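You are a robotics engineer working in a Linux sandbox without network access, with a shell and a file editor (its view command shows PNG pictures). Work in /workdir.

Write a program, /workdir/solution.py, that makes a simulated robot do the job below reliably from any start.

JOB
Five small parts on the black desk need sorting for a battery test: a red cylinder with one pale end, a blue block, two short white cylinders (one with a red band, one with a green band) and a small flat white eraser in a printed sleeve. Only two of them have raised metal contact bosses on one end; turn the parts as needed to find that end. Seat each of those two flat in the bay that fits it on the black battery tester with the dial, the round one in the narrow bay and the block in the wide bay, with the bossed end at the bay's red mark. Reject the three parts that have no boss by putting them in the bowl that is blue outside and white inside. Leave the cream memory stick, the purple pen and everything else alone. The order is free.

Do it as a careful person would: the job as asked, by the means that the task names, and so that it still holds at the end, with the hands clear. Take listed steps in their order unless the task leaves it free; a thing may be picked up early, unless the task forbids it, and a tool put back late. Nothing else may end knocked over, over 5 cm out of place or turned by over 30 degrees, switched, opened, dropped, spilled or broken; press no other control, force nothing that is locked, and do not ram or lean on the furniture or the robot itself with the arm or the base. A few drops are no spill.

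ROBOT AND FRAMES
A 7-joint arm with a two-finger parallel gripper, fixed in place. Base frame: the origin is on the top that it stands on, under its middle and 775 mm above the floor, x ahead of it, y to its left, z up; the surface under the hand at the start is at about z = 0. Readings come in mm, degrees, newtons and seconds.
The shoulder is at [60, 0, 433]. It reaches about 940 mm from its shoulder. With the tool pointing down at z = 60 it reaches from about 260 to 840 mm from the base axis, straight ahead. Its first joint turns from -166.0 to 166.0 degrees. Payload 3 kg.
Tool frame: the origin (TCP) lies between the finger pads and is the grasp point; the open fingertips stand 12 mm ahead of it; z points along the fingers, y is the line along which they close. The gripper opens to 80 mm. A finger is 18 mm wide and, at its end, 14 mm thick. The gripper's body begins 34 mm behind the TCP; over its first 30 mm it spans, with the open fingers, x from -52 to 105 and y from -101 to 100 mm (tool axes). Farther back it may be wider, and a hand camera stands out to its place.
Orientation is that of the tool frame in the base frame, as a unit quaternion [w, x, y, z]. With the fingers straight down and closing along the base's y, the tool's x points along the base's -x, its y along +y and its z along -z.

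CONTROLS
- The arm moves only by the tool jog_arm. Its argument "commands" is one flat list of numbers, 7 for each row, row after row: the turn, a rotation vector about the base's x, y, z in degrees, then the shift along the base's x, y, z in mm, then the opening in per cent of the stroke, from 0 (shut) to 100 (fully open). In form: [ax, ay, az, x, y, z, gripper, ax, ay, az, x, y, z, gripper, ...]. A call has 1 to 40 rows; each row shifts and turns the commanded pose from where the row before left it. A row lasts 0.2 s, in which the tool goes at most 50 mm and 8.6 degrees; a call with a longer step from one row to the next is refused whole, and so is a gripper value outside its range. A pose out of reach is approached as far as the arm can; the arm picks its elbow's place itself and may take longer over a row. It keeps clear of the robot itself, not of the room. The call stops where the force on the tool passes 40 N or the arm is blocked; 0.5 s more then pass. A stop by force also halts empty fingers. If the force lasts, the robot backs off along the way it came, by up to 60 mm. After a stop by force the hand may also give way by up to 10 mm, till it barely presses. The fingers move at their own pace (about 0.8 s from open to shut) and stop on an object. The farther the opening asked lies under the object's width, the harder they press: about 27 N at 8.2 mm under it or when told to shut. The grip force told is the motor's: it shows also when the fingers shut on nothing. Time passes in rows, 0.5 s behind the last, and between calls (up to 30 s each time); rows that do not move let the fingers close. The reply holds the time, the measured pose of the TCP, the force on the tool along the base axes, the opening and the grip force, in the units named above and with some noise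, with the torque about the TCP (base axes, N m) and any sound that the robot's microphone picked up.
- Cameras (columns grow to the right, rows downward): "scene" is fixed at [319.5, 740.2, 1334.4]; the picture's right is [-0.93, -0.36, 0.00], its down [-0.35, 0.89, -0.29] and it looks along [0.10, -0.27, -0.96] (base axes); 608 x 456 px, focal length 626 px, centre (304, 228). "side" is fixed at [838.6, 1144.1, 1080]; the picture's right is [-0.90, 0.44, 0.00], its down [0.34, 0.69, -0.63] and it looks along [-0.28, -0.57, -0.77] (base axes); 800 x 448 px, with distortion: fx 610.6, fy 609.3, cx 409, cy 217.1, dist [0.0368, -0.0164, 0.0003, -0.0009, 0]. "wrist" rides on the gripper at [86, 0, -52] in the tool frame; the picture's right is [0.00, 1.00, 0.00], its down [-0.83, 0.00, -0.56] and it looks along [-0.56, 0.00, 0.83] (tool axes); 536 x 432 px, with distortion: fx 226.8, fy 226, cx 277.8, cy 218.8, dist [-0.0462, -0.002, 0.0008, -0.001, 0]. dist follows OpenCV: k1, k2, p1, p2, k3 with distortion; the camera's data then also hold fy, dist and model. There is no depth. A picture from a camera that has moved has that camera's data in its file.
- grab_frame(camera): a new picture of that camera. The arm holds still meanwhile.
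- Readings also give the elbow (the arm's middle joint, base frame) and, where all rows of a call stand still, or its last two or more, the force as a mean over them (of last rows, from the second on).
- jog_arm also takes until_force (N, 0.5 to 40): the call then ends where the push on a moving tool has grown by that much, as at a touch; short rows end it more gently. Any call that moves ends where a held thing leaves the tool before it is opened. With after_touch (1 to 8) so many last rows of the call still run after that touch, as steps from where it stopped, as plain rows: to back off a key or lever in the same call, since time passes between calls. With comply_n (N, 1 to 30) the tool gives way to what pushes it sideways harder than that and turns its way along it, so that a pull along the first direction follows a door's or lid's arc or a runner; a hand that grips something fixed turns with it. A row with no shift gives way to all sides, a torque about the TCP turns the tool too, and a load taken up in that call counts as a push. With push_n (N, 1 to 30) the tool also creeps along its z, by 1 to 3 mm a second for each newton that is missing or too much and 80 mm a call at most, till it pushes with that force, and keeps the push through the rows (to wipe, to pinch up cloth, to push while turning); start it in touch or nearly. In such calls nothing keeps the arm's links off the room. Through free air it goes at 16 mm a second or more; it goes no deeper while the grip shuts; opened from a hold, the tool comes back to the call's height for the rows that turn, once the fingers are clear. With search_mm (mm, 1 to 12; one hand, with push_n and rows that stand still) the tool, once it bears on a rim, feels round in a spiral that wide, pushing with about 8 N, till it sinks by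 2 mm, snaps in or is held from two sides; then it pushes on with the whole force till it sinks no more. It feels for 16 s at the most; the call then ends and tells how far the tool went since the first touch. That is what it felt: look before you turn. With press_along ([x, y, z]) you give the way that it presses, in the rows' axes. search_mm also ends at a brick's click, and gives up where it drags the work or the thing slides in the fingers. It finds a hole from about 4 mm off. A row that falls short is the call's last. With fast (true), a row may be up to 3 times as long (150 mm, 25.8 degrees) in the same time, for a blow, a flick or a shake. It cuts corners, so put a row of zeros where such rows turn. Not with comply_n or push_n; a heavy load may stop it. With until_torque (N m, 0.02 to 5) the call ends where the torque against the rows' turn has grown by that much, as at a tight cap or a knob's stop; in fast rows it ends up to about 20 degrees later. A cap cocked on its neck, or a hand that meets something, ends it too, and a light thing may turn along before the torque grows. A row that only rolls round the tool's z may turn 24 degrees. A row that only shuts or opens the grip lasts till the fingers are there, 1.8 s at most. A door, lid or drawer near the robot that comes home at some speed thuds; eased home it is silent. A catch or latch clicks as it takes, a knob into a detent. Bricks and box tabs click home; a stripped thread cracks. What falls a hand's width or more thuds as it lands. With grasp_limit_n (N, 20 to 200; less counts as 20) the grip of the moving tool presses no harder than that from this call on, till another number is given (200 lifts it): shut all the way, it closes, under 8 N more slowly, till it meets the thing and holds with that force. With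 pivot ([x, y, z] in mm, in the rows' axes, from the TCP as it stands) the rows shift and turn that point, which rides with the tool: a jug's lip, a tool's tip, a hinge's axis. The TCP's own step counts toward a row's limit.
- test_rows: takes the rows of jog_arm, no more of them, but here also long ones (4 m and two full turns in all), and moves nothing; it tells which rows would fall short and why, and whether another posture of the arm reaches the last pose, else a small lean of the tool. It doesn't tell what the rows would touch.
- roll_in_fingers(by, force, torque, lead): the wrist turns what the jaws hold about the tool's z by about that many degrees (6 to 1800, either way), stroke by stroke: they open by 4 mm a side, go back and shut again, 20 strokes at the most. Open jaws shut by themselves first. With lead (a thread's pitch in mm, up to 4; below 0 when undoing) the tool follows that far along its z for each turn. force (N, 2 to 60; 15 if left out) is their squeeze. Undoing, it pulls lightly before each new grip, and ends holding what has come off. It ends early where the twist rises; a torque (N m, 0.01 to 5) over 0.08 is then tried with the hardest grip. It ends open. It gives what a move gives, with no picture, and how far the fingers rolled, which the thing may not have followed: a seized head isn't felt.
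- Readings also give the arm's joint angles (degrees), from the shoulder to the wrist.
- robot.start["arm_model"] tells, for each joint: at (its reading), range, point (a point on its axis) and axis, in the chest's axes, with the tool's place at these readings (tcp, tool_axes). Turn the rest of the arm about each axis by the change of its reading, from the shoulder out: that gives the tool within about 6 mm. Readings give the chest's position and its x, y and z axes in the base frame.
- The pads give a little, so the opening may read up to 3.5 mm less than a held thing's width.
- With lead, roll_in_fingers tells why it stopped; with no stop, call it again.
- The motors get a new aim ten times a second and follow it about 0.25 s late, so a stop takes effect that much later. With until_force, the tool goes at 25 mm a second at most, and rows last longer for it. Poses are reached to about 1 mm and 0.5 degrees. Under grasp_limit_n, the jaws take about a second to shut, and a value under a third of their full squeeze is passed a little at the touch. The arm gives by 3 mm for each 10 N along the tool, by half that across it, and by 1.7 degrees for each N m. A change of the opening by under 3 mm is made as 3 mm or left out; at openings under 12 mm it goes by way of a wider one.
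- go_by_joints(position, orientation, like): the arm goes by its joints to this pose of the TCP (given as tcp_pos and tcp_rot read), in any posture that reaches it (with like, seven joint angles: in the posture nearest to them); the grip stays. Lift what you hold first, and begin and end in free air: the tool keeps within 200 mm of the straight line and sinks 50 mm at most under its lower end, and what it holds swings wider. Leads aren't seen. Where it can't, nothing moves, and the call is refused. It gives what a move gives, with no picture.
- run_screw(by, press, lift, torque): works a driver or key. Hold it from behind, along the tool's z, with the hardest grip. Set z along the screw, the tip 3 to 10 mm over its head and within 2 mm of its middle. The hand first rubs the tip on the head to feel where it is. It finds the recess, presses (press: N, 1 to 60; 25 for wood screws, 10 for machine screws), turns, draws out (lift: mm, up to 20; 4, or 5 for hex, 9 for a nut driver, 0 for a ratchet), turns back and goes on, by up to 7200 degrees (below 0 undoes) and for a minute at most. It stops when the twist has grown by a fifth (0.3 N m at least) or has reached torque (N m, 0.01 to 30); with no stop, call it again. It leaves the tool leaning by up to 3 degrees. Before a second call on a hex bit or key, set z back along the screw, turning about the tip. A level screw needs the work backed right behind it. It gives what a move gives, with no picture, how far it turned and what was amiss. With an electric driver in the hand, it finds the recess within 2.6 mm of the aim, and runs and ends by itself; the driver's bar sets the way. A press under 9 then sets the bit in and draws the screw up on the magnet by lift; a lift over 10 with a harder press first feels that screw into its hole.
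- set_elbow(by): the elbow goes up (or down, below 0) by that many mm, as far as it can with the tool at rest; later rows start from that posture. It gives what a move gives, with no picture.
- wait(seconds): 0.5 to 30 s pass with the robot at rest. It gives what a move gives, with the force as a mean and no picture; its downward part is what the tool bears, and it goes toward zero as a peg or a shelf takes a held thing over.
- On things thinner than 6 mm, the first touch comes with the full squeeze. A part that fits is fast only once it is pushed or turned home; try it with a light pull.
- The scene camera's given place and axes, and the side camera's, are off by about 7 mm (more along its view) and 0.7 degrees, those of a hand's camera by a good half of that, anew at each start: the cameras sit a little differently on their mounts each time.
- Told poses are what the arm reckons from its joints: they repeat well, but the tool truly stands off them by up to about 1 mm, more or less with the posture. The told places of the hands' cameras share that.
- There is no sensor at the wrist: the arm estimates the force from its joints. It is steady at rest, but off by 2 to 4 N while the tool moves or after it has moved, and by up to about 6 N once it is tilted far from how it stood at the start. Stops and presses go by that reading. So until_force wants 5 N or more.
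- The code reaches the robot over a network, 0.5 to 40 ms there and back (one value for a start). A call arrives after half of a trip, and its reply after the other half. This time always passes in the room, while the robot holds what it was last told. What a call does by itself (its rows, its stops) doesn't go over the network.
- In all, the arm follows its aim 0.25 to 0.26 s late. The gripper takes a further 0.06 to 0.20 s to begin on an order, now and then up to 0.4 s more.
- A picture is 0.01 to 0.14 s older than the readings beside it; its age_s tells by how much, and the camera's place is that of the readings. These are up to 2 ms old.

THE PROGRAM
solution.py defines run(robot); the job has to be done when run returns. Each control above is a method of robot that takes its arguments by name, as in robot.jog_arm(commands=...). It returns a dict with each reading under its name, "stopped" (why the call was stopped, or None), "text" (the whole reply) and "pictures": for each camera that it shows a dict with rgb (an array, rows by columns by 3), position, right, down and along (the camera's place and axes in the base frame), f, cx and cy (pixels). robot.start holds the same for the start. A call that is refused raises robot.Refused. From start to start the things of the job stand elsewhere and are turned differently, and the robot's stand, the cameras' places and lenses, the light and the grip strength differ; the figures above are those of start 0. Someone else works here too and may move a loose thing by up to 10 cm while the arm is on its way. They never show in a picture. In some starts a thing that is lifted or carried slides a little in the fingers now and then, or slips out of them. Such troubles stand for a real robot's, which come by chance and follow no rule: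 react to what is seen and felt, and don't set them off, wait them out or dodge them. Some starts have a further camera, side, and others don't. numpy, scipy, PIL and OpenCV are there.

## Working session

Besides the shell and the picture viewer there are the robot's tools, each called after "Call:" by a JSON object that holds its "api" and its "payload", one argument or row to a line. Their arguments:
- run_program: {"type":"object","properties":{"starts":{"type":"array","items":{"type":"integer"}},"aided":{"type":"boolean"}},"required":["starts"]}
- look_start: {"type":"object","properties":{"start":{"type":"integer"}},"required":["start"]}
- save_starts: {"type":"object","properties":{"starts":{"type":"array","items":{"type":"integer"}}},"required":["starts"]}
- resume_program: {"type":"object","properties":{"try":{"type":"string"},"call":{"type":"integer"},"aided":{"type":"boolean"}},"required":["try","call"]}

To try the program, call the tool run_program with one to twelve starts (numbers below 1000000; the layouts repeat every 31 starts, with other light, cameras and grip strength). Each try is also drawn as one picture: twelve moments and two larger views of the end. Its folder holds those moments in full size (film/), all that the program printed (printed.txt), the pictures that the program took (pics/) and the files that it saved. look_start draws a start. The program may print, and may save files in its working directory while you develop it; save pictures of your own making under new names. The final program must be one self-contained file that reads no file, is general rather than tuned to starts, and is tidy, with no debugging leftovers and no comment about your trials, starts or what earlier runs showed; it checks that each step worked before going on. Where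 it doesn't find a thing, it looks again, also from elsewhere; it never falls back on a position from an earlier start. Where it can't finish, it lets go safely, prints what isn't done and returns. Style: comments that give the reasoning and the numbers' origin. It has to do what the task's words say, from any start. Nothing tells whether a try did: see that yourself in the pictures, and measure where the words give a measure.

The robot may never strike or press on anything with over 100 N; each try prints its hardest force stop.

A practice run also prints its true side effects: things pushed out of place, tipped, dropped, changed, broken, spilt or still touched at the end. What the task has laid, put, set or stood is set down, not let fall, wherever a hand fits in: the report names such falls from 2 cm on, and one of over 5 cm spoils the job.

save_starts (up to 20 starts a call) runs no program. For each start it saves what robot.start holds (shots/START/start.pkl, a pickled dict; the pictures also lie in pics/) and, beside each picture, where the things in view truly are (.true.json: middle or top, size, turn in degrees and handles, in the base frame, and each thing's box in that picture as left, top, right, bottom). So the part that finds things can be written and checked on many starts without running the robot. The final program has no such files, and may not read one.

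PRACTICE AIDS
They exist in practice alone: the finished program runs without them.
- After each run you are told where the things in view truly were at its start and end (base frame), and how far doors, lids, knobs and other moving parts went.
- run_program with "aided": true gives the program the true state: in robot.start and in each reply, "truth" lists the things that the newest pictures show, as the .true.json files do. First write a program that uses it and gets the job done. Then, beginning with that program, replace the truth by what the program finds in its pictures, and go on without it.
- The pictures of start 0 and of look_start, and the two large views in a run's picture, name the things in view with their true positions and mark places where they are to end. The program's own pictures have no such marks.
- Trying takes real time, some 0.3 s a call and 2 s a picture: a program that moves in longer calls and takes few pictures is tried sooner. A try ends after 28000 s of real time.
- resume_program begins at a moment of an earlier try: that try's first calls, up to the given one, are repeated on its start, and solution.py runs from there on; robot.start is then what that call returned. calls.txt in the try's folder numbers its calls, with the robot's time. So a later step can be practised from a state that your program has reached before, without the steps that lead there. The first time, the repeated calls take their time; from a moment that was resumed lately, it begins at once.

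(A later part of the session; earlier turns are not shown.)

```bash
cd /workdir; cat > dev/mont.py <<'E'
import sys,cv2,numpy as np
def mont(files,out,cols=3,scale=1.0,labels=None):
    ims=[cv2.imread(f) if isinstance(f,str) else f for f in files]
    ims=[cv2.resize(i,None,fx=scale,fy=scale,interpolation=cv2.INTER_CUBIC if scale>1 else cv2.INTER_AREA) for i in ims]
    h=max(i.shape[0] for i in ims); w=max(i.shape[1] for i in ims)
    rows=(len(ims)+cols-1)//cols
    M=np.zeros((rows*h,cols*w,3),np.uint8)
    for k,i in enumerate(ims):
        r,c=divmod(k,cols); M[r*h:r*h+i.shape[0],c*w:c*w+i.shape[1]]=i
        l=labels[k] if labels else (files[k][-28:] if isinstance(files[k],str) else str(k))
        cv2.putText(M,str(l),(c*w+3,r*h+12),0,0.4,(0,255,255),1)
    cv2.imwrite(out,M)
if __name__=='__main__':
    mont(sys.argv[4:],sys.argv[1],int(sys.argv[2]),float(sys.argv[3]))
E
python3 dev/mont.py /tmp/a.png 3 1 $(for s in 1 2 3 4 5 14 15 21 29; do echo shots/$s/pics/000_scene.png; done)
python3 dev/mont.py /tmp/b.png 3 1 $(for s in 1 0 3 4 5 14 8 24 29; do echo shots/$s/pics/000_wrist.png; done)
python3 - <<'E'
import pickle
for s in range(40):
    d=pickle.load(open(f'shots/{s}/start.pkl','rb'))
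    print(s,{c:(p['rgb'].shape[:2],p['f'],'dist' in p) for c,p in d['pictures'].items()}, d['joint angles'])
E
```

```text
0 {'scene': ((456, 608), 626.4, False), 'wrist': ((432, 536), 226.8, True), 'side': ((448, 800), 610.6, True)} [43.2, 2.1, 0.5, 132.1, 0.0, 45.9, 43.7]
1 {'scene': ((456, 608), 626.4, False), 'wrist': ((432, 536), 226.8, True), 'side': ((448, 800), 610.6, True)} [0.1, -60.6, 0.1, 154.9, 0.6, 125.0, 1.4]
2 {'scene': ((456, 608), 557.8, False), 'wrist': ((432, 536), 226.8, True), 'side': ((448, 800), 576.9, True)} [0.1, -60.5, 0.0, 154.9, 0.6, 125.0, 1.4]
3 {'scene': ((456, 608), 571.1, False), 'wrist': ((432, 536), 226.8, True), 'side': ((448, 800), 610.6, True)} [42.1, -6.3, 3.4, 143.4, 0.6, 42.9, 45.1]
4 {'scene': ((456, 608), 518.7, False), 'wrist': ((432, 536), 226.8, True), 'side': ((448, 800), 610.6, True)} [48.9, -18.7, 2.0, 146.4, 0.8, 52.3, 50.3]
5 {'scene': ((456, 608), 463.8, False), 'wrist': ((432, 536), 226.8, True), 'side': ((448, 800), 604.0, True)} [75.2, -14.8, 11.8, 145.2, 3.7, 49.6, 84.2]
6 {'scene': ((456, 608), 591.9, False), 'wrist': ((432, 536), 226.8, True), 'side': ((448, 800), 610.6, True)} [77.8, -6.1, 5.5, 134.0, 0.7, 52.1, 82.9]
7 {'scene': ((456, 608), 616.0, False), 'wrist': ((432, 536), 226.8, True), 'side': ((448, 800), 610.6, True)} [63.9, -6.3, 3.4, 142.9, 0.5, 43.4, 66.9]
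8 {'scene': ((456, 608), 587.9, False), 'wrist': ((432, 536), 226.8, True), 'side': ((448, 800), 610.6, True)} [0.8, -5.2, 2.4, 131.5, 0.2, 53.6, 3.1]
9 {'scene': ((456, 608), 575.5, False), 'wrist': ((432, 536), 226.8, True), 'side': ((448, 800), 610.6, True)} [68.1, -22.9, 1.0, 155.5, 0.6, 47.5, 68.6]
10 {'scene': ((456, 608), 460.6, False), 'wrist': ((432, 536), 226.8, True), 'side': ((448, 800), 610.6, True)} [0.2, -60.5, 0.0, 154.9, 0.6, 125.0, 1.4]
11 {'scene': ((456, 608), 626.4, False), 'wrist': ((432, 536), 226.8, True), 'side': ((448, 800), 484.2, True)} [-2.7, -51.4, 18.1, 168.1, 15.7, 62.8, 1.5]
12 {'scene': ((456, 608), 626.4, False), 'wrist': ((432, 536), 226.8, True), 'side': ((448, 800), 610.6, True)} [30.6, -16.2, 2.1, 143.8, 0.6, 52.4, 32.1]
13 {'scene': ((456, 608), 492.3, False), 'wrist': ((432, 536), 226.8, True), 'side': ((448, 800), 594.3, True)} [51.8, -5.6, 3.7, 145.8, 0.6, 39.9, 55.0]
14 {'scene': ((456, 608), 626.4, False), 'wrist': ((432, 536), 226.8, True), 'side': ((448, 800), 610.6, True)} [9.9, 2.6, 0.7, 139.1, 0.0, 38.4, 10.6]
15 {'scene': ((456, 608), 626.4, False), 'wrist': ((432, 536), 226.8, True), 'side': ((448, 800), 610.6, True)} [0.2, -60.5, 0.0, 154.9, 0.6, 125.0, 1.4]
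16 {'scene': ((456, 608), 476.0, False), 'wrist': ((432, 536), 226.8, True), 'side': ((448, 800), 542.5, True)} [0.2, -60.5, 0.0, 154.9, 0.6, 125.0, 1.4]
17 {'scene': ((456, 608), 471.2, False), 'wrist': ((432, 536), 226.8, True), 'side': ((448, 800), 610.6, True)} [0.2, -60.7, 0.0, 155.0, 0.7, 125.1, 1.4]
18 {'scene': ((456, 608), 626.4, False), 'wrist': ((432, 536), 226.8, True), 'side': ((448, 800), 526.3, True)} [43.5, 3.0, -0.1, 136.3, 0.0, 40.7, 43.3]
19 {'scene': ((456, 608), 575.7, False), 'wrist': ((432, 536), 226.8, True), 'side': ((448, 800), 555.2, True)} [44.5, -8.6, 1.9, 146.3, 0.4, 42.3, 45.9]
20 {'scene': ((456, 608), 626.4, False), 'wrist': ((432, 536), 226.8, True), 'side': ((448, 800), 610.6, True)} [5.7, 13.2, -0.1, 107.7, 0.0, 59.2, 5.7]
21 {'scene': ((456, 608), 595.4, False), 'wrist': ((432, 536), 226.8, True), 'side': ((448, 800), 530.9, True)} [0.2, -60.5, 0.0, 154.9, 0.6, 125.0, 1.4]
22 {'scene': ((456, 608), 626.4, False), 'wrist': ((432, 536), 226.8, True), 'side': ((448, 800), 610.6, True)} [0.2, -60.5, 0.0, 154.9, 0.6, 125.1, 1.4]
23 {'scene': ((456, 608), 471.5, False), 'wrist': ((432, 536), 226.8, True), 'side': ((448, 800), 610.6, True)} [0.2, -60.5, 0.0, 154.9, 0.6, 125.0, 1.4]
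24 {'scene': ((456, 608), 558.3, False), 'wrist': ((432, 536), 226.8, True), 'side': ((448, 800), 610.6, True)} [62.5, -18.3, 35.0, 159.0, 17.2, 37.4, 82.3]
25 {'scene': ((456, 608), 608.8, False), 'wrist': ((432, 536), 226.8, True), 'side': ((448, 800), 404.1, True)} [0.2, -60.6, 0.0, 154.9, 0.6, 125.1, 1.3]
26 {'scene': ((456, 608), 626.4, False), 'wrist': ((432, 536), 226.8, True), 'side': ((448, 800), 610.6, True)} [38.7, -13.8, 2.1, 144.4, 0.6, 49.3, 40.3]
27 {'scene': ((456, 608), 526.4, False), 'wrist': ((432, 536), 226.8, True), 'side': ((448, 800), 608.6, True)} [0.2, -60.5, 0.0, 155.0, 0.6, 125.0, 1.4]
28 {'scene': ((456, 608), 564.4, False), 'wrist': ((432, 536), 226.8, True), 'side': ((448, 800), 610.6, True)} [71.7, -16.3, 1.3, 152.2, 0.5, 44.1, 72.6]
29 {'scene': ((456, 608), 626.4, False), 'wrist': ((432, 536), 226.8, True), 'side': ((448, 800), 610.6, True)} [-20.1, 21.0, 18.5, 105.2, -8.0, 55.0, 1.8]
30 {'scene': ((456, 608), 574.7, False), 'wrist': ((432, 536), 226.8, True), 'side': ((448, 800), 610.6, True)} [60.1, -11.4, 1.4, 140.4, 0.4, 51.1, 61.3]
31 {'scene': ((456, 608), 576.3, False), 'wrist': ((432, 536), 226.8, True), 'side': ((448, 800), 609.1, True)} [4.5, -16.2, 13.6, 146.2, 5.0, 49.6, 14.5]
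32 {'scene': ((456, 608), 626.4, False), 'wrist': ((432, 536), 226.8, True), 'side': ((448, 800), 562.2, True)} [0.2, -60.5, 0.0, 154.9, 0.5, 125.0, 1.4]
33 {'scene': ((456, 608), 625.5, False), 'wrist': ((432, 536), 226.8, True), 'side': ((448, 800), 610.6, True)} [0.1, -60.5, 0.0, 155.0, 0.6, 125.0, 1.4]
34 {'scene': ((456, 608), 626.4, False), 'wrist': ((432, 536), 226.8, True), 'side': ((448, 800), 480.3, True)} [33.8, -14.5, 1.9, 145.6, 0.7, 48.9, 35.3]
35 {'scene': ((456, 608), 595.6, False), 'wrist': ((432, 536), 226.8, True), 'side': ((448, 800), 610.6, True)} [30.1, 3.9, 0.4, 134.8, 0.0, 41.2, 30.6]
36 {'scene': ((456, 608), 490.2, False), 'wrist': ((432, 536), 226.8, True), 'side': ((448, 800), 602.5, True)} [50.4, 4.7, 0.2, 137.8, 0.0, 37.5, 50.7]
37 {'scene': ((456, 608), 626.4, False), 'wrist': ((432, 536), 226.8, True), 'side': ((448, 800), 603.4, True)} [-10.9, -54.7, 37.5, 169.2, 33.4, 63.5, -3.6]
38 {'scene': ((456, 608), 512.2, False), 'wrist': ((432, 536), 226.8, True), 'side': ((448, 800), 536.3, True)} [75.5, -2.0, 1.2, 140.2, 0.1, 41.8, 76.6]
39 {'scene': ((456, 608), 556.2, False), 'wrist': ((432, 536), 226.8, True), 'side': ((448, 800), 610.6, True)} [48.0, -9.6, 2.9, 147.5, 0.8, 42.0, 50.2]
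```

View /tmp/a.png

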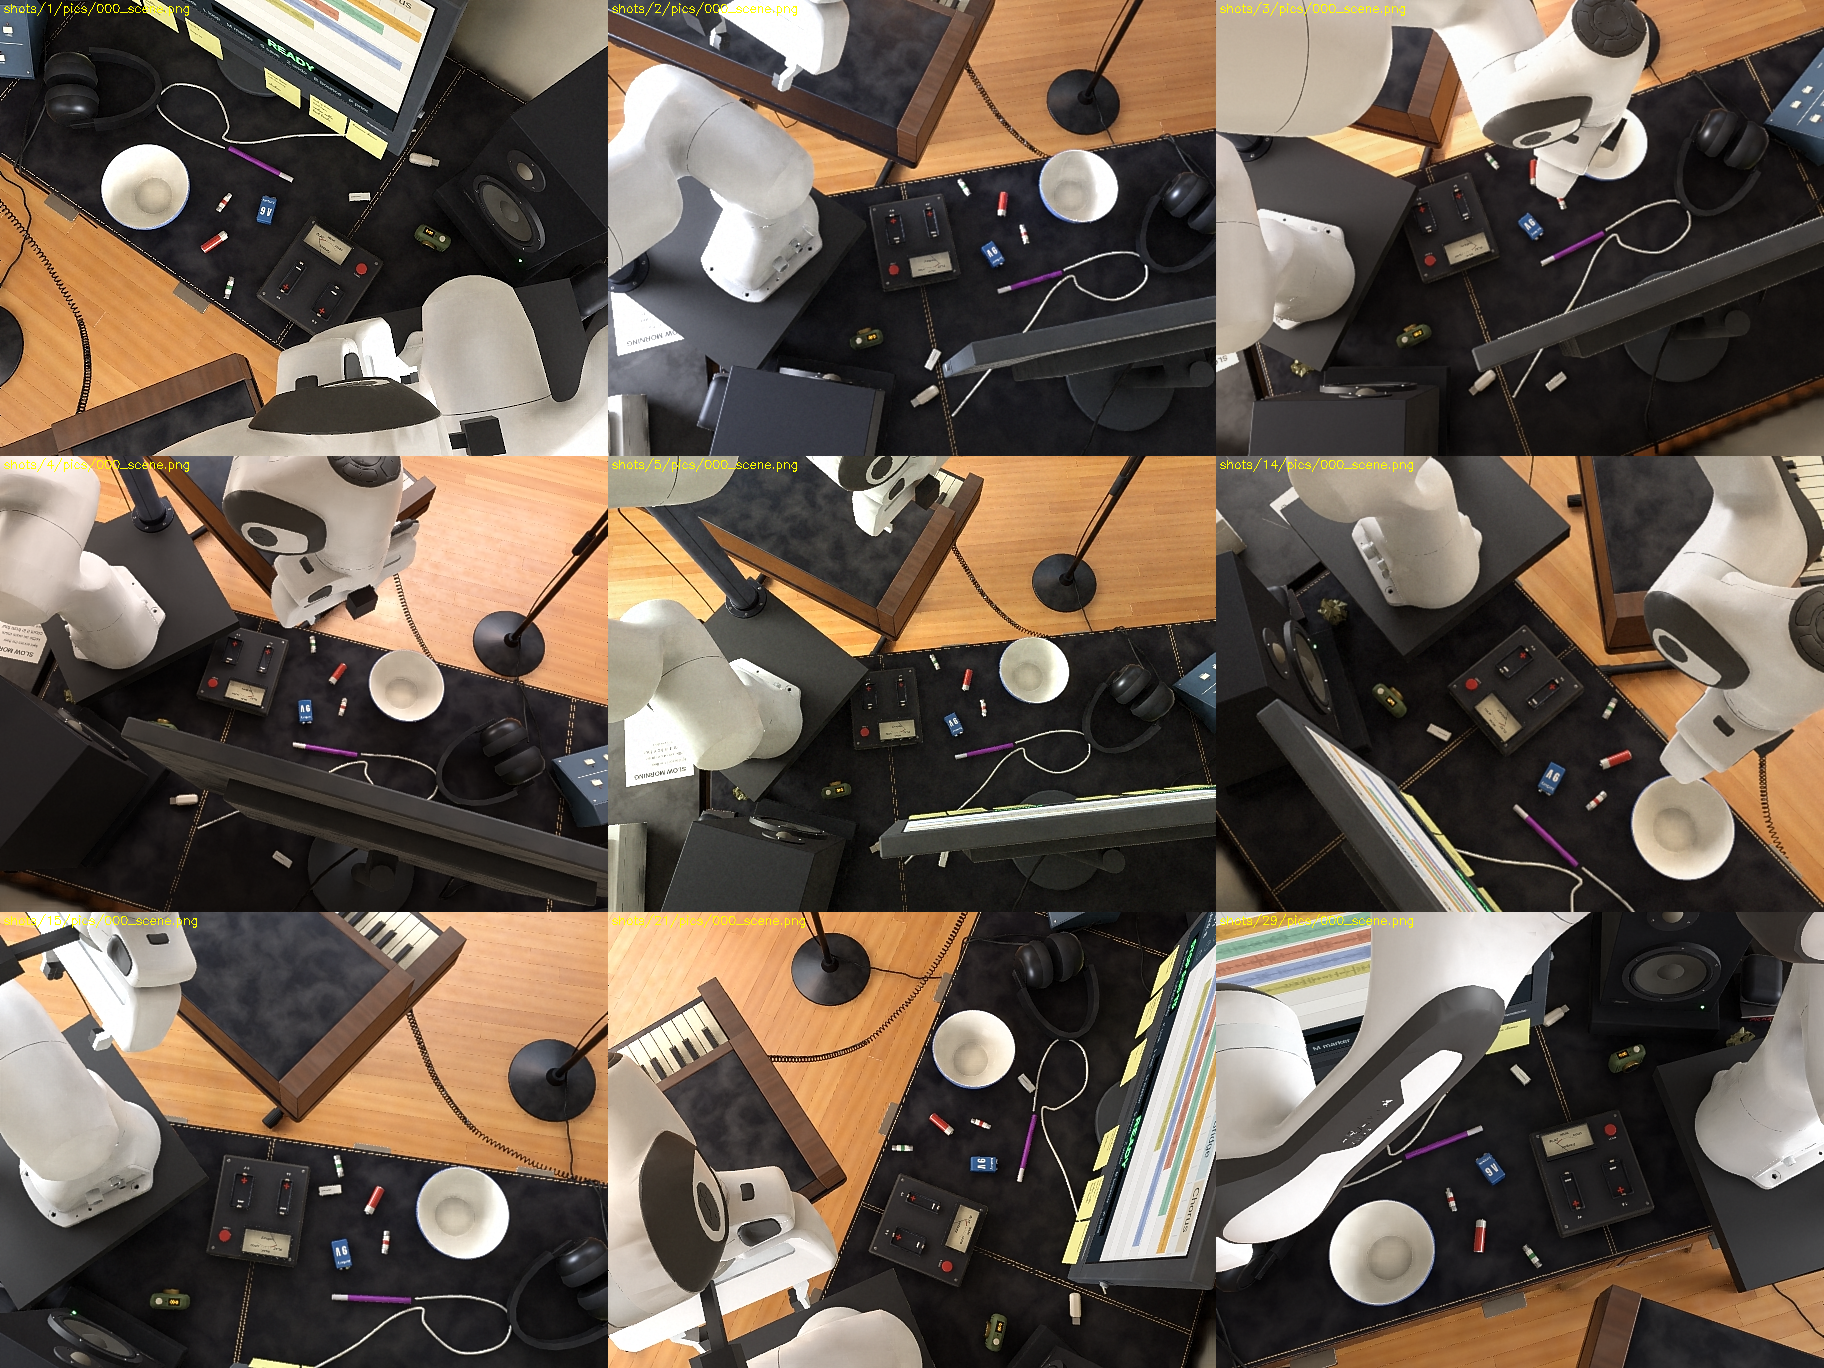

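View /tmp/b.png

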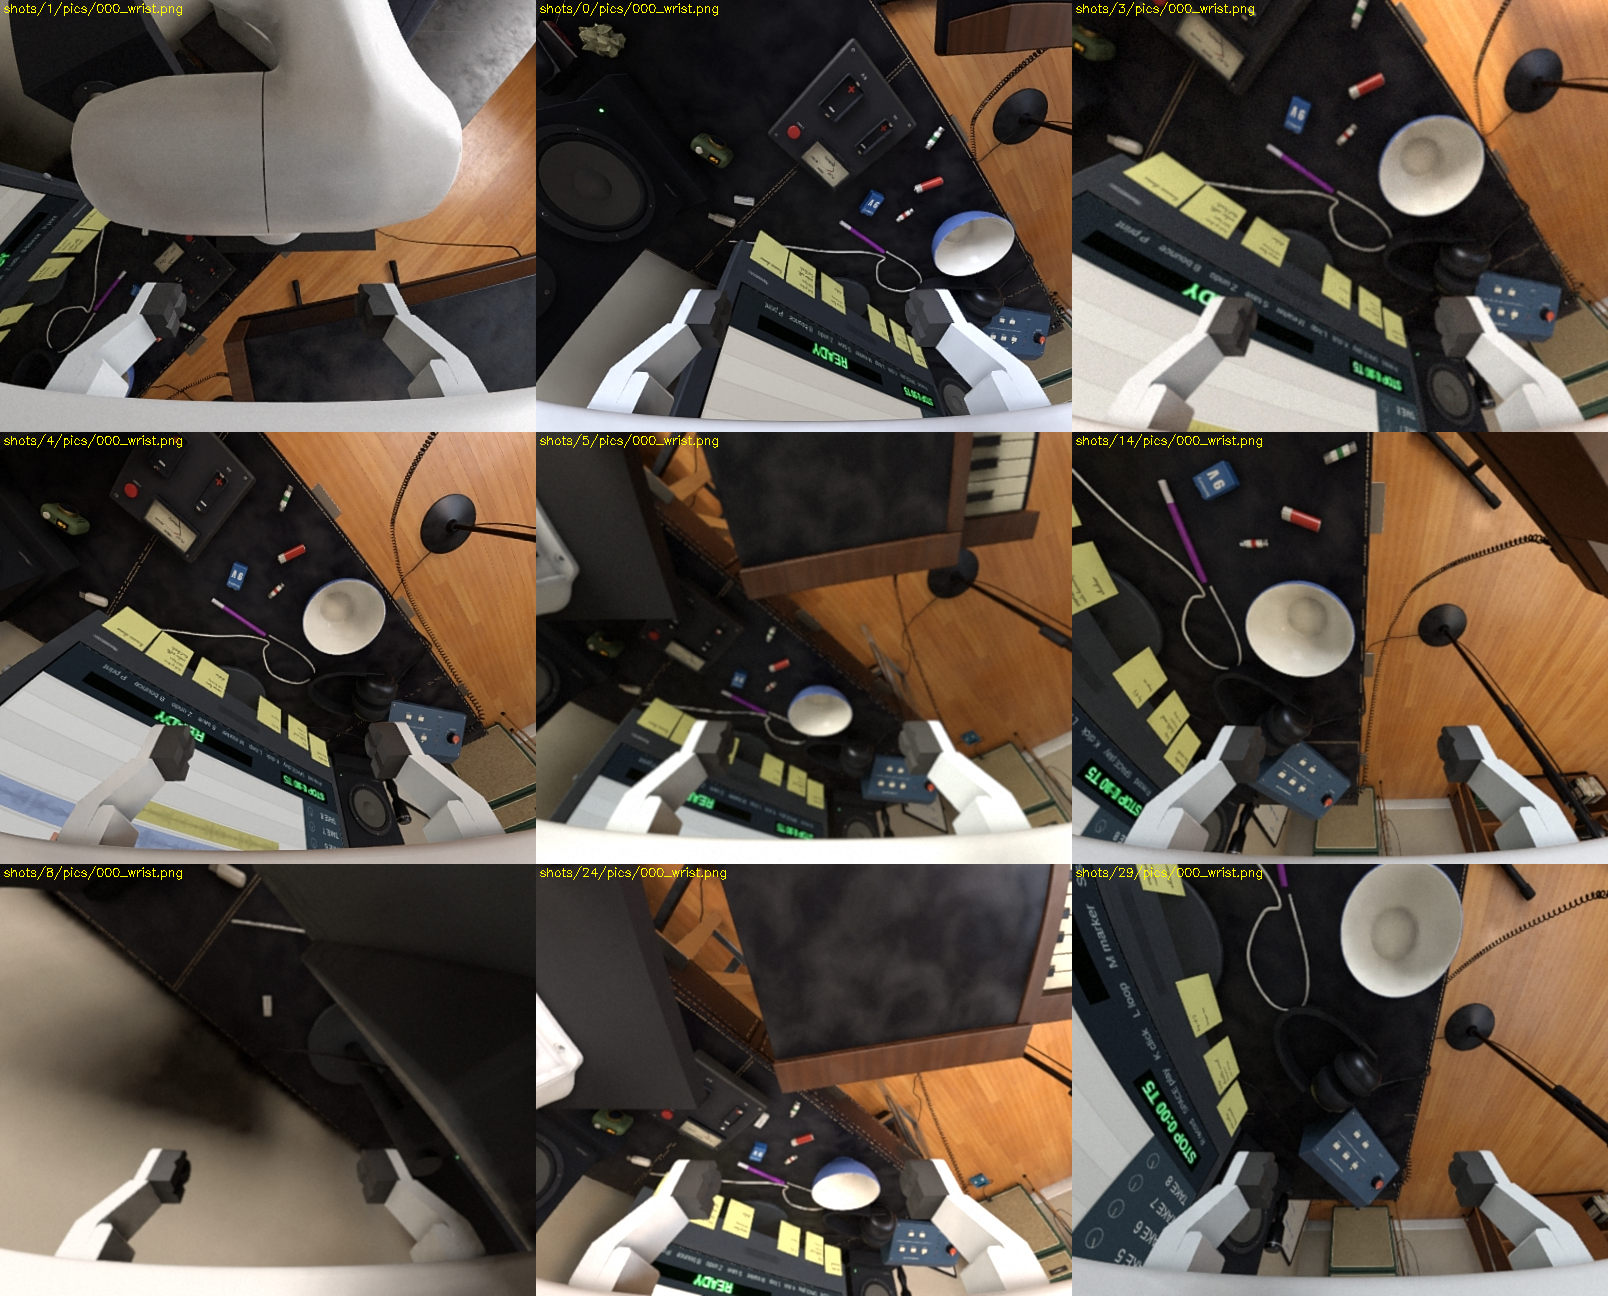

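```bash
cd /workdir; cat > dev/common.py <<'E'
import pickle,json,glob,os,numpy as np
def truth(s):
    T={}
    for f in glob.glob(f'/workdir/shots/{s}/pics/*.true.json'):
        for t in json.load(open(f))['things']:
            k=(t['name'],tuple(t.get('centre',t.get('top'))))
            T[k]=t
    return list(T.values())
def deskframe(T):
    a=[t for t in T if t['name']=='tester cell bay'][0]
    yaw=np.radians(round(a['yaw']/45)*45)
    R=np.array([[np.cos(yaw),-np.sin(yaw),0],[np.sin(yaw),np.cos(yaw),0],[0,0,1]])
    b=[t for t in T if t['name']=='tester nine volt bay'][0]
    mid=(np.array(a['top'])+np.array(b['top']))/2
    o=mid-R@np.array([-4,-26,0]); o[2]=0
    return R,o
def start(s): return pickle.load(open(f'/workdir/shots/{s}/start.pkl','rb'))
E
cat > dev/tab2.py <<'E'
from common import *
seen={}
for s in range(40):
    T=truth(s); R,o=deskframe(T); d=start(s)
    f=lambda p:np.round(R.T@(np.array(p)-o)).astype(int)
    e=[t for t in T if t['name']=='eraser'][0]
    yaw=np.degrees(np.arctan2(R[1,0],R[0,0]))
    print(s,'base',f([0,0,0]),'baseyaw',-round(yaw),'tcp',f(d['tcp_pos']),'eraser',f(e['centre']),round((e['yaw']-yaw)%180),'cam',f(d['pictures']['scene']['position']),f(d['pictures']['side']['position']), [c for c in ('scene','side','wrist') if any(t['name']=='eraser' for t in json.load(open(f'/workdir/shots/{s}/pics/000_{c}.true.json'))['things'])])
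    for t in T:
        if t['name']!='eraser':
            p=f(t.get('centre',t.get('top')))
            seen.setdefault((t['name'],tuple(np.round(p/20))),(p,t.get('size'),(t.get('yaw',0)-yaw)%360,t.get('tilt'),t.get('foot_top_z')))
for k,v in sorted(seen.items()): print(k[0],*v)
E
cd dev; python3 tab2.py
```

```text
0 base [580 -20   0] baseyaw 135 tcp [ 23  34 331] eraser [ 26 221   4] 36 cam [-169 -317 1334] [-822 -236 1080] ['scene', 'side', 'wrist']
1 base [280 -20   0] baseyaw -135 tcp [ 175 -128  498] eraser [-26 165   4] 38 cam [  59 -137 1081] [ 253 -636  691] ['scene', 'side', 'wrist']
2 base [280 -20   0] baseyaw -135 tcp [ 175 -128  497] eraser [  6 225   4] 51 cam [  69  276 1079] [-473 -526  742] ['scene', 'side', 'wrist']
3 base [280 -20   0] baseyaw 135 tcp [-219   18  324] eraser [-91 332   4] 18 cam [ -43  264 1062] [-287 -901  850] ['scene', 'side', 'wrist']
4 base [280 -20   0] baseyaw 135 tcp [-179  -21  382] eraser [-183  342    4] 163 cam [-221  328 1037] [-1385   348  1118] ['scene', 'side', 'wrist']
5 base [280 -20   0] baseyaw 135 tcp [ -84 -267  364] eraser [-92 327   4] 69 cam [ -45  209 1024] [-416 -603  611] ['scene', 'side', 'wrist']
6 base [280 -20   0] baseyaw 135 tcp [-146 -282  378] eraser [-183  339    4] 105 cam [  15  230 1015] [-1197   231  1298] ['scene', 'side', 'wrist']
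7 base [280 -20   0] baseyaw 135 tcp [-187 -152  327] eraser [ -7 344   4] 144 cam [-268  272 1029] [ -77 -969  780] ['scene', 'side', 'wrist']
8 base [280 -20   0] baseyaw 135 tcp [-135  356  387] eraser [-145  388    4] 136 cam [-329  295 1038] [-1104   338   847] ['scene', 'side', 'wrist']
9 base [280 -20   0] baseyaw 135 tcp [-108 -132  350] eraser [-128  185    4] 60 cam [-304  138  998] [-125 -688  622] ['scene', 'side', 'wrist']
10 base [280 -20   0] baseyaw -135 tcp [ 175 -128  498] eraser [-47 125   4] 107 cam [-167    6 1093] [-880  -82 1122] ['scene', 'side', 'wrist']
11 base [280 -20   0] baseyaw 135 tcp [ -1 164 379] eraser [ 45 138   4] 105 cam [-148 -214 1002] [-704  115  727] ['scene', 'side', 'wrist']
12 base [280 -20   0] baseyaw 135 tcp [-186  115  384] eraser [-17 286   4] 139 cam [ 156 -140 1004] [-173 -669 1140] ['scene', 'side', 'wrist']
13 base [280 -20   0] baseyaw 135 tcp [-203  -58  307] eraser [-161  400    4] 114 cam [-104  249 1090] [-829  251  652] ['scene', 'side', 'wrist']
14 base [280 -20   0] baseyaw -180 tcp [-259 -109  288] eraser [ 30 140   4] 23 cam [-254  182  995] [  -2 -712  599] ['scene', 'side', 'wrist']
15 base [280 -20   0] baseyaw -135 tcp [ 175 -129  497] eraser [-114  -54    4] 15 cam [ -97  116 1079] [-160 -747  668] ['scene', 'side', 'wrist']
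16 base [280 -20   0] baseyaw -135 tcp [ 175 -129  498] eraser [ 48 198   4] 52 cam [  48   93 1111] [-750   67  767] ['scene', 'side', 'wrist']
17 base [280 -20   0] baseyaw -135 tcp [ 176 -128  497] eraser [-224  199    4] 129 cam [-166   77 1105] [-372 -513  829] ['scene', 'side', 'wrist']
18 base [280 -20   0] baseyaw 135 tcp [-262   37  300] eraser [-162  308    4] 23 cam [ 215  277 1006] [-480 -495  674] ['scene', 'side', 'wrist']
19 base [280 -20   0] baseyaw 135 tcp [-204   13  322] eraser [-70 319   4] 72 cam [ -19  342 1042] [-634  279  838] ['scene', 'side', 'wrist']
20 base [280 -20   0] baseyaw 135 tcp [-236  411  389] eraser [-119  316    4] 36 cam [-168  252 1081] [-135 -612  667] ['scene', 'side', 'wrist']
21 base [280 -20   0] baseyaw -135 tcp [ 175 -129  498] eraser [-326   76    4] 60 cam [  81   -5 1081] [-593 -139  893] ['scene', 'side', 'wrist']
22 base [280 -20   0] baseyaw -135 tcp [ 175 -128  497] eraser [-295   83    4] 70 cam [-101  112 1084] [-799  292 1138] ['scene', 'side', 'wrist']
23 base [280 -20   0] baseyaw -135 tcp [ 175 -128  497] eraser [-44 202   4] 70 cam [-135  -29 1106] [-789  242 1201] ['scene', 'side', 'wrist']
24 base [280 -20   0] baseyaw 135 tcp [  -5 -264  290] eraser [-97 -27   4] 100 cam [-325   85  947] [-1088    41  1370] ['scene', 'side', 'wrist']
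25 base [280 -20   0] baseyaw -135 tcp [ 175 -128  498] eraser [-46 175   4] 35 cam [  17  255 1074] [-761 -177  699] ['scene', 'side', 'wrist']
26 base [280 -20   0] baseyaw 135 tcp [-200   55  366] eraser [-170  374    4] 54 cam [  20  301 1070] [-170 -412  890] ['scene', 'side', 'wrist']
27 base [280 -20   0] baseyaw -135 tcp [ 175 -128  497] eraser [-85 139   4] 104 cam [ 168  -41 1068] [-166 -729  651] ['scene', 'side', 'wrist']
28 base [280 -20   0] baseyaw 135 tcp [-120 -167  334] eraser [-19 282   4] 31 cam [-48 379 992] [ 365 -842  863] ['scene', 'side', 'wrist']
29 base [280 -20   0] baseyaw -180 tcp [-414   16  340] eraser [-56 197   4] 115 cam [-179 -235  984] [ 369 -507  658] ['scene', 'side', 'wrist']
30 base [280 -20   0] baseyaw 135 tcp [-200 -107  374] eraser [-184  350    4] 57 cam [ -37  393 1041] [-1283   231  1277] ['scene', 'side', 'wrist']
31 base [580 -20   0] baseyaw 135 tcp [156 216 366] eraser [ 26 221   4] 36 cam [  77 -140 1015] [-582 -429 1164] ['scene', 'side', 'wrist']
32 base [280 -20   0] baseyaw -135 tcp [ 175 -128  497] eraser [-26 165   4] 38 cam [-128  191 1087] [-711  104  802] ['scene', 'side', 'wrist']
33 base [280 -20   0] baseyaw -135 tcp [ 175 -128  497] eraser [  6 225   4] 51 cam [-341  138 1067] [-117 -646  753] ['scene', 'side', 'wrist']
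34 base [280 -20   0] baseyaw 135 tcp [-189   92  362] eraser [-91 332   4] 18 cam [ 147  346 1017] [-418 -355  848] ['scene', 'side', 'wrist']
35 base [280 -20   0] baseyaw 135 tcp [-254  150  302] eraser [-183  342    4] 163 cam [  64  385 1027] [ -83 -453  867] ['scene', 'side', 'wrist']
36 base [280 -20   0] baseyaw 135 tcp [-255  -26  280] eraser [-92 327   4] 69 cam [-102  191 1072] [-351 -566  670] ['scene', 'side', 'wrist']
37 base [280 -20   0] baseyaw 135 tcp [-20 129 353] eraser [-183  339    4] 105 cam [-385  282 1375] [-276 -617  627] ['scene', 'side', 'wrist']
38 base [280 -20   0] baseyaw 135 tcp [-168 -227  314] eraser [ -7 344   4] 144 cam [  40  149 1043] [-555  281  862] ['scene', 'side', 'wrist']
39 base [280 -20   0] baseyaw 135 tcp [-195  -21  321] eraser [-145  388    4] 136 cam [  46  354 1061] [ 136 -419  863] ['scene', 'side', 'wrist']
aa cell [-191  -47    7] [14.0, 14.0, 49.0] 160.0 90 [0.0, 14.0]
battery tester [ 0  0 23] [150.0, 170.0, 46.0] 0.0 0 [0.0, 46.0]
battery tester button [48 52 38] None 135.0 None None
battery tester needle [-31  45  37] None 135.0 None None
camera record button [132 171  45] None 135.0 None None
cartridge fuse [-220   21    5] [10.0, 10.0, 38.0] 0.0 90 [-2.0, 11.0]
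cartridge fuse [-124  -98    5] [10.0, 10.0, 38.0] 20.0 90 [-2.0, 11.0]
cereal bowl [-330  -40   34] [150.0, 148.0, 68.0] 0.0 0 [0.0, 68.0]
computer power button [  0 252 239] None 135.0 None None
headphones [-513   71   44] [172.0, 210.0, 92.0] 312.0 2 [-4.0, 93.0]
interface line input button [-713   54   67] None 180.0 None None
memory stick [ 33 287   7] [53.0, 18.0, 14.0] 20.0 0 [0.0, 14.0]
middle desk drawer [-336   19  -89] None 135.0 None None
nine volt battery [-148   52    9] [26.0, 17.0, 48.0] 200.0 90 [0.0, 17.0]
pen [-207  117    5] [130.0, 9.0, 11.0] 6.0 0 [0.0, 11.0]
piano a one key [-203 -512    6] None 135.0 None None
piano a sharp one key [-174 -496   18] None 135.0 None None
piano b one key [-186 -532    6] None 135.0 None None
piano c sharp two key [-140 -520   18] None 135.0 None None
piano c two key [-169 -542    6] None 135.0 None None
piano d sharp two key [-117 -536   18] None 135.0 None None
piano f sharp two key [ -82 -561   18] None 135.0 None None
piano g sharp two key [ -61 -575   18] None 135.0 None None
piano tone knob [  28 -589   65] None 135.0 None None
pocket camera [120 166  21] [60.0, 31.0, 42.0] 6.0 0 [0.0, 42.0]
right speaker [222 324 193] [186.0, 210.0, 298.0] 340.0 0 [44.0, 342.0]
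sketch [ 18 530 773] [190.0, 265.0, 0.0] 0.0 90 [637.0, 908.0]
speaker pad [217 308  22] [215.0, 225.0, 44.0] 340.0 0 [0.0, 44.0]
sticky note [-596  239   77] [74.0, 74.0, 0.0] 0.0 90 [38.0, 116.0]
sticky note [-514  239   62] [74.0, 74.0, 0.0] 0.0 90 [25.0, 99.0]
sticky note [-411  239   62] [74.0, 74.0, 0.0] 0.0 90 [24.0, 100.0]
sticky note [-241  240   62] [74.0, 74.0, 0.0] 0.0 90 [25.0, 99.0]
sticky note [-145  239   70] [74.0, 74.0, 0.0] 0.0 90 [32.0, 108.0]
sticky note [-67 240  69] [74.0, 74.0, 0.0] 0.0 90 [31.0, 107.0]
tester cell bay [-40 -26  37] [16.0, 54.0] 0.0 None None
tester nine volt bay [ 32 -26  37] [29.0, 52.0] 0.0 None None
white charging cord [-263  174    2] None 135.0 None None
```

```bash
cd /workdir; python3 dev/mont.py /tmp/a.png 2 1 $(for s in 1 3 4 8 13 14 20 29; do echo shots/$s/pics/000_side.png; done)
```

```text
(no output)
```

View /tmp/a.png

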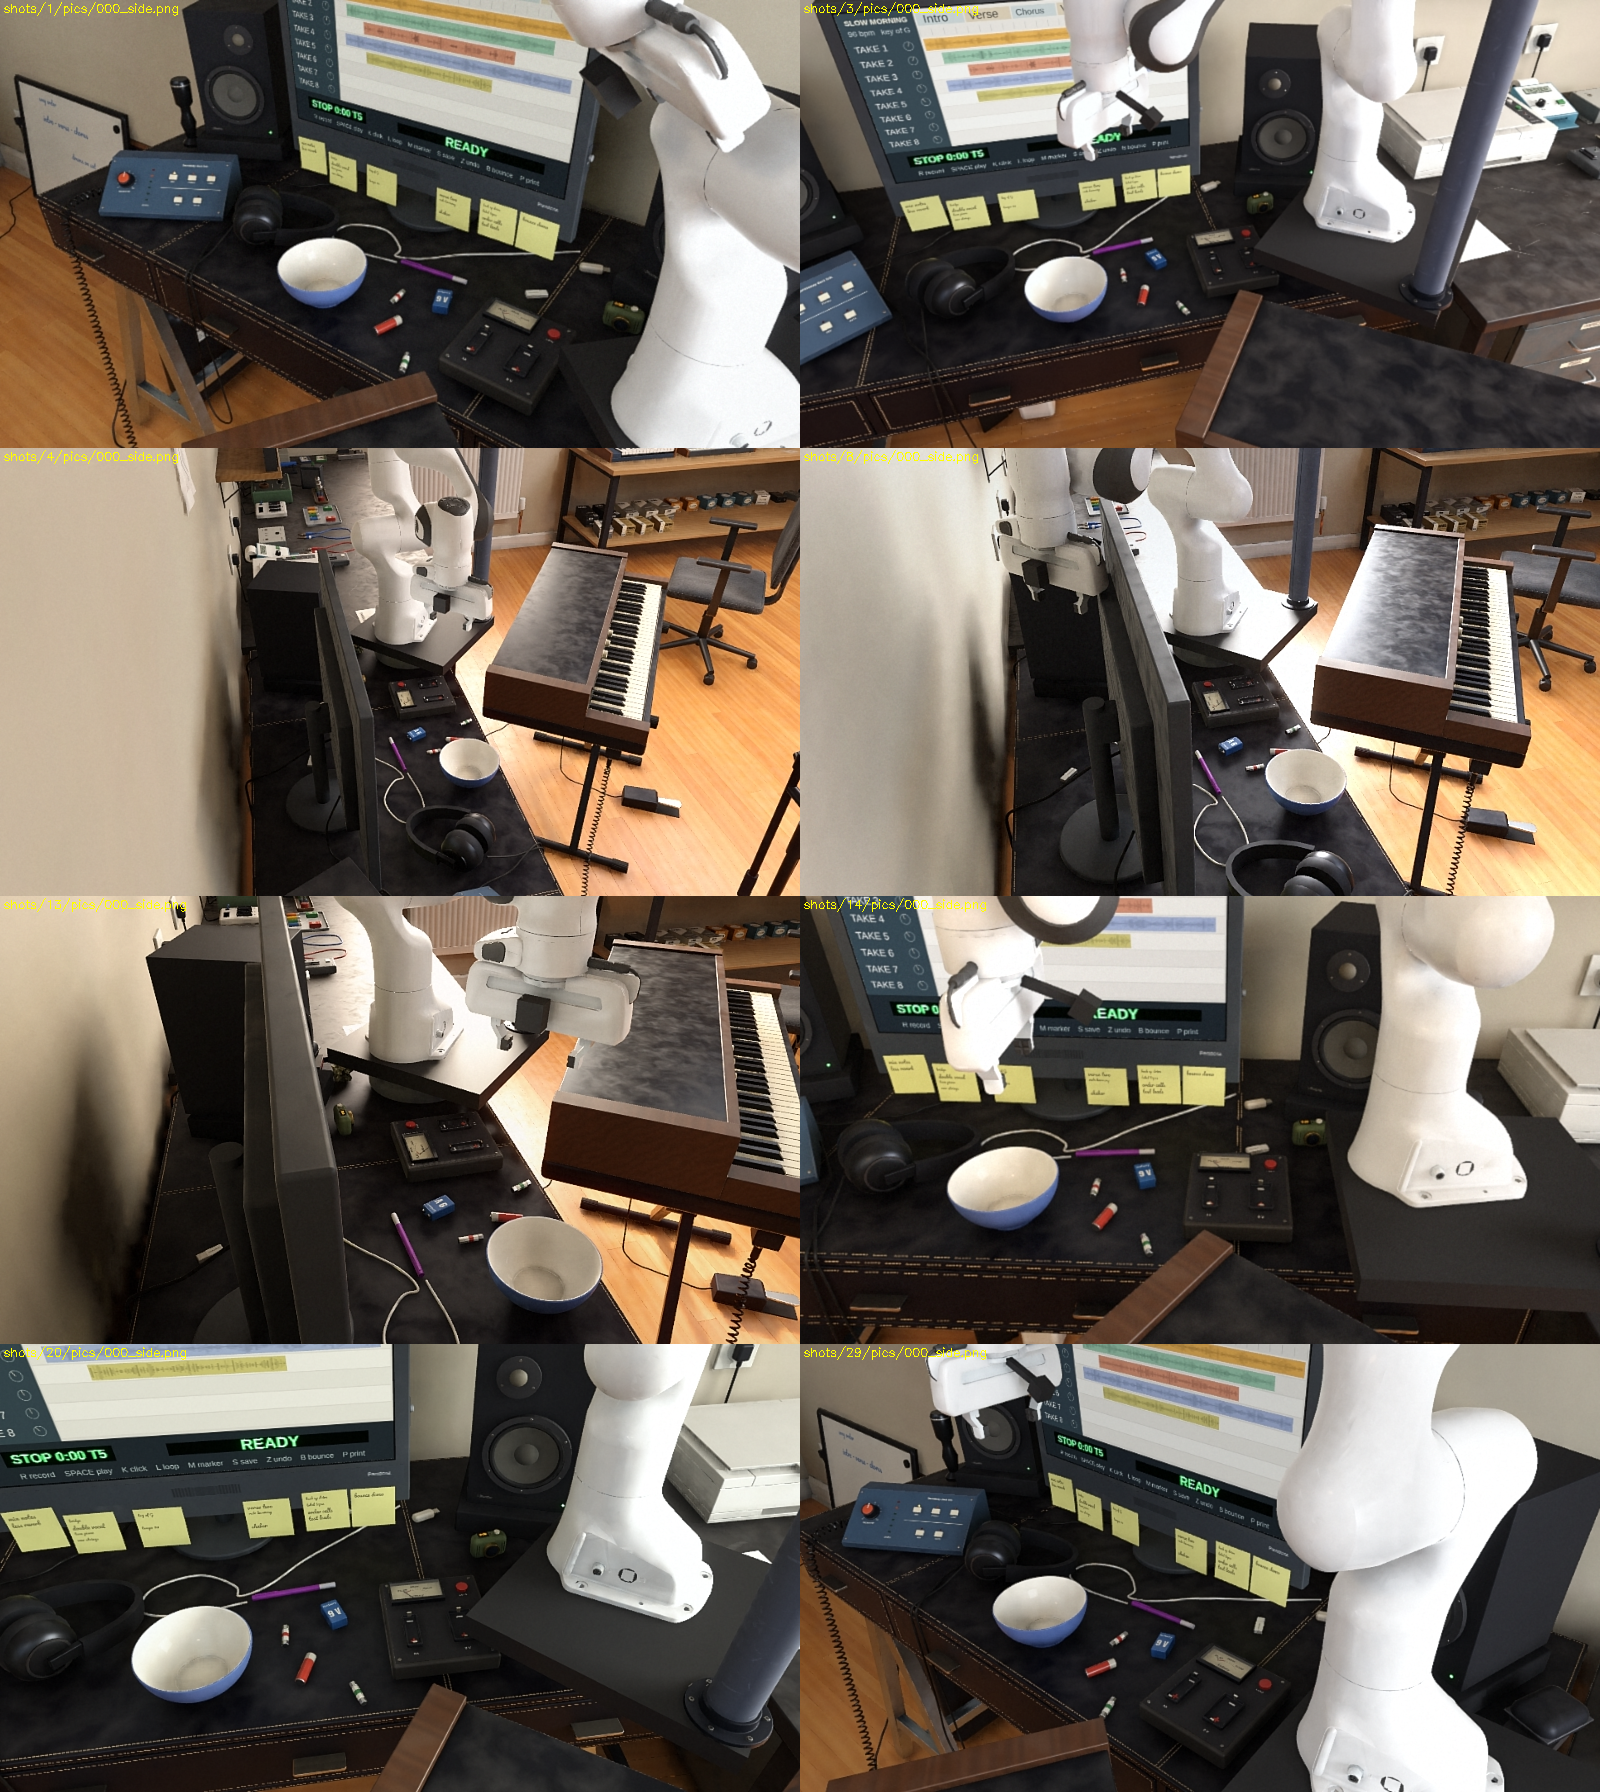

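```bash
cd /workdir; cat >> dev/common.py <<'E'
import cv2
def camR(c): return np.array([c['right'],c['down'],c['along']],float)
def camK(c): return np.array([[c['f'],0,c['cx']],[0,c.get('fy',c['f']),c['cy']],[0,0,1.]])
def proj(c,P):
    P=np.asarray(P,float).reshape(-1,3); X=(P-np.array(c['position']))@camR(c).T
    x=X[:,0]/X[:,2]; y=X[:,1]/X[:,2]
    k1,k2,p1,p2,k3=c.get('dist',[0]*5); r2=np.minimum(x*x+y*y,4)
    g=1+k1*r2+k2*r2*r2
    xd=x*g+2*p1*x*y+p2*(r2+2*x*x); yd=y*g+p1*(r2+2*y*y)+2*p2*x*y
    uv=np.c_[c['f']*xd+c['cx'],c.get('fy',c['f'])*yd+c['cy']]
    uv[(X[:,2]<5)|(x*x+y*y>3.5)]=np.nan
    return uv
def ray(c,uv):
    n=cv2.undistortPointsIter(np.asarray(uv,float).reshape(-1,1,2),camK(c),np.array(c.get('dist',[0.]*5),float),None,None,(3,30,1e-9)).reshape(-1,2)
    d=np.c_[n,np.ones(len(n))]@camR(c)
    return d/np.linalg.norm(d,axis=1)[:,None]
def todesk(c,R,o):
    c=dict(c); c['position']=R.T@(np.array(c['position'])-o)
    for k in ('right','down','along'): c[k]=R.T@np.array(c[k])
    return c
def dcam(s,name):
    R,o=deskframe(truth(s)); return todesk(start(s)['pictures'][name],R,o)
def tri(obs):
    A=np.zeros((3,3)); b=np.zeros(3)
    for c,uv in obs:
        d=ray(c,uv)[0]; M=np.eye(3)-np.outer(d,d); A+=M; b+=M@np.array(c['position'])
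    p=np.linalg.solve(A,b)
    return p,[np.round(proj(c,p)[0]-uv,1) for c,uv in obs]
def onplane(c,uv,ax=2,val=0):
    d=ray(c,uv); p=np.array(c['position']); return p+d*((val-p[ax])/d[:,ax])[:,None]
def gam(im,g=0.55): return (255*(im/255.)**g).astype(np.uint8)
def ortho(c,x0,x1,y0,y1,z,res,ax=2):
    xs=np.arange(x0,x1,res); ys=np.arange(y1,y0,-res); X,Y=np.meshgrid(xs,ys)
    Z=np.full(X.size,z)
    P={2:np.c_[X.ravel(),Y.ravel(),Z],1:np.c_[X.ravel(),Z,Y.ravel()],0:np.c_[Z,X.ravel(),Y.ravel()]}[ax]
    uv=np.nan_to_num(proj(c,P),nan=-9).astype(np.float32)
    return cv2.remap(c['rgb'],uv[:,0].reshape(X.shape),uv[:,1].reshape(X.shape),cv2.INTER_CUBIC)
def grid(im,x0,x1,y0,y1,res,step):
    im=im.copy(); ov=im.copy()
    for x in range(int(np.ceil(x0/step)*step),int(x1),step):
        u=int(round((x-x0)/res)); cv2.line(ov,(u,0),(u,im.shape[0]),(0,255,255),1)
    for y in range(int(np.ceil(y0/step)*step),int(y1),step):
        v=int(round((y1-y)/res)); cv2.line(ov,(0,v),(im.shape[1],v),(0,255,255),1)
    im=cv2.addWeighted(im,.75,ov,.25,0)
    for x in range(int(np.ceil(x0/step)*step),int(x1),step):
        cv2.putText(im,str(x),(int(round((x-x0)/res))+1,im.shape[0]-3),0,.35,(0,255,255),1)
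    for y in range(int(np.ceil(y0/step)*step),int(y1),step):
        cv2.putText(im,str(y),(0,int(round((y1-y)/res))-2),0,.35,(0,255,255),1)
    return im
def bgr(im): return np.ascontiguousarray(im[...,::-1])
from mont import mont
E
cd dev; cat > o1.py <<'E'
from common import *
ims=[];lab=[]
for s,n in [(2,'scene'),(5,'scene'),(14,'scene'),(0,'scene')]:
    c=dcam(s,n); a=(-50,800,-400,400) 
    ims.append(grid(bgr(gam(ortho(c,*a,100,1.2))),*a,1.2,100)); lab.append(f'{s} {n}')
mont(ims,'/tmp/a.png',2,1,lab)
ims=[];lab=[]
for s,n in [(3,'side'),(7,'side'),(0,'side'),(28,'side')]:
    c=dcam(s,n); a=(-750,350,-20,620) 
    ims.append(grid(bgr(gam(ortho(c,*a,240,1.4,1))),*a,1.4,100)); lab.append(f'{s} {n}')
mont(ims,'/tmp/b.png',2,1,lab)
E
python3 o1.py
```

```text
(no output)
```

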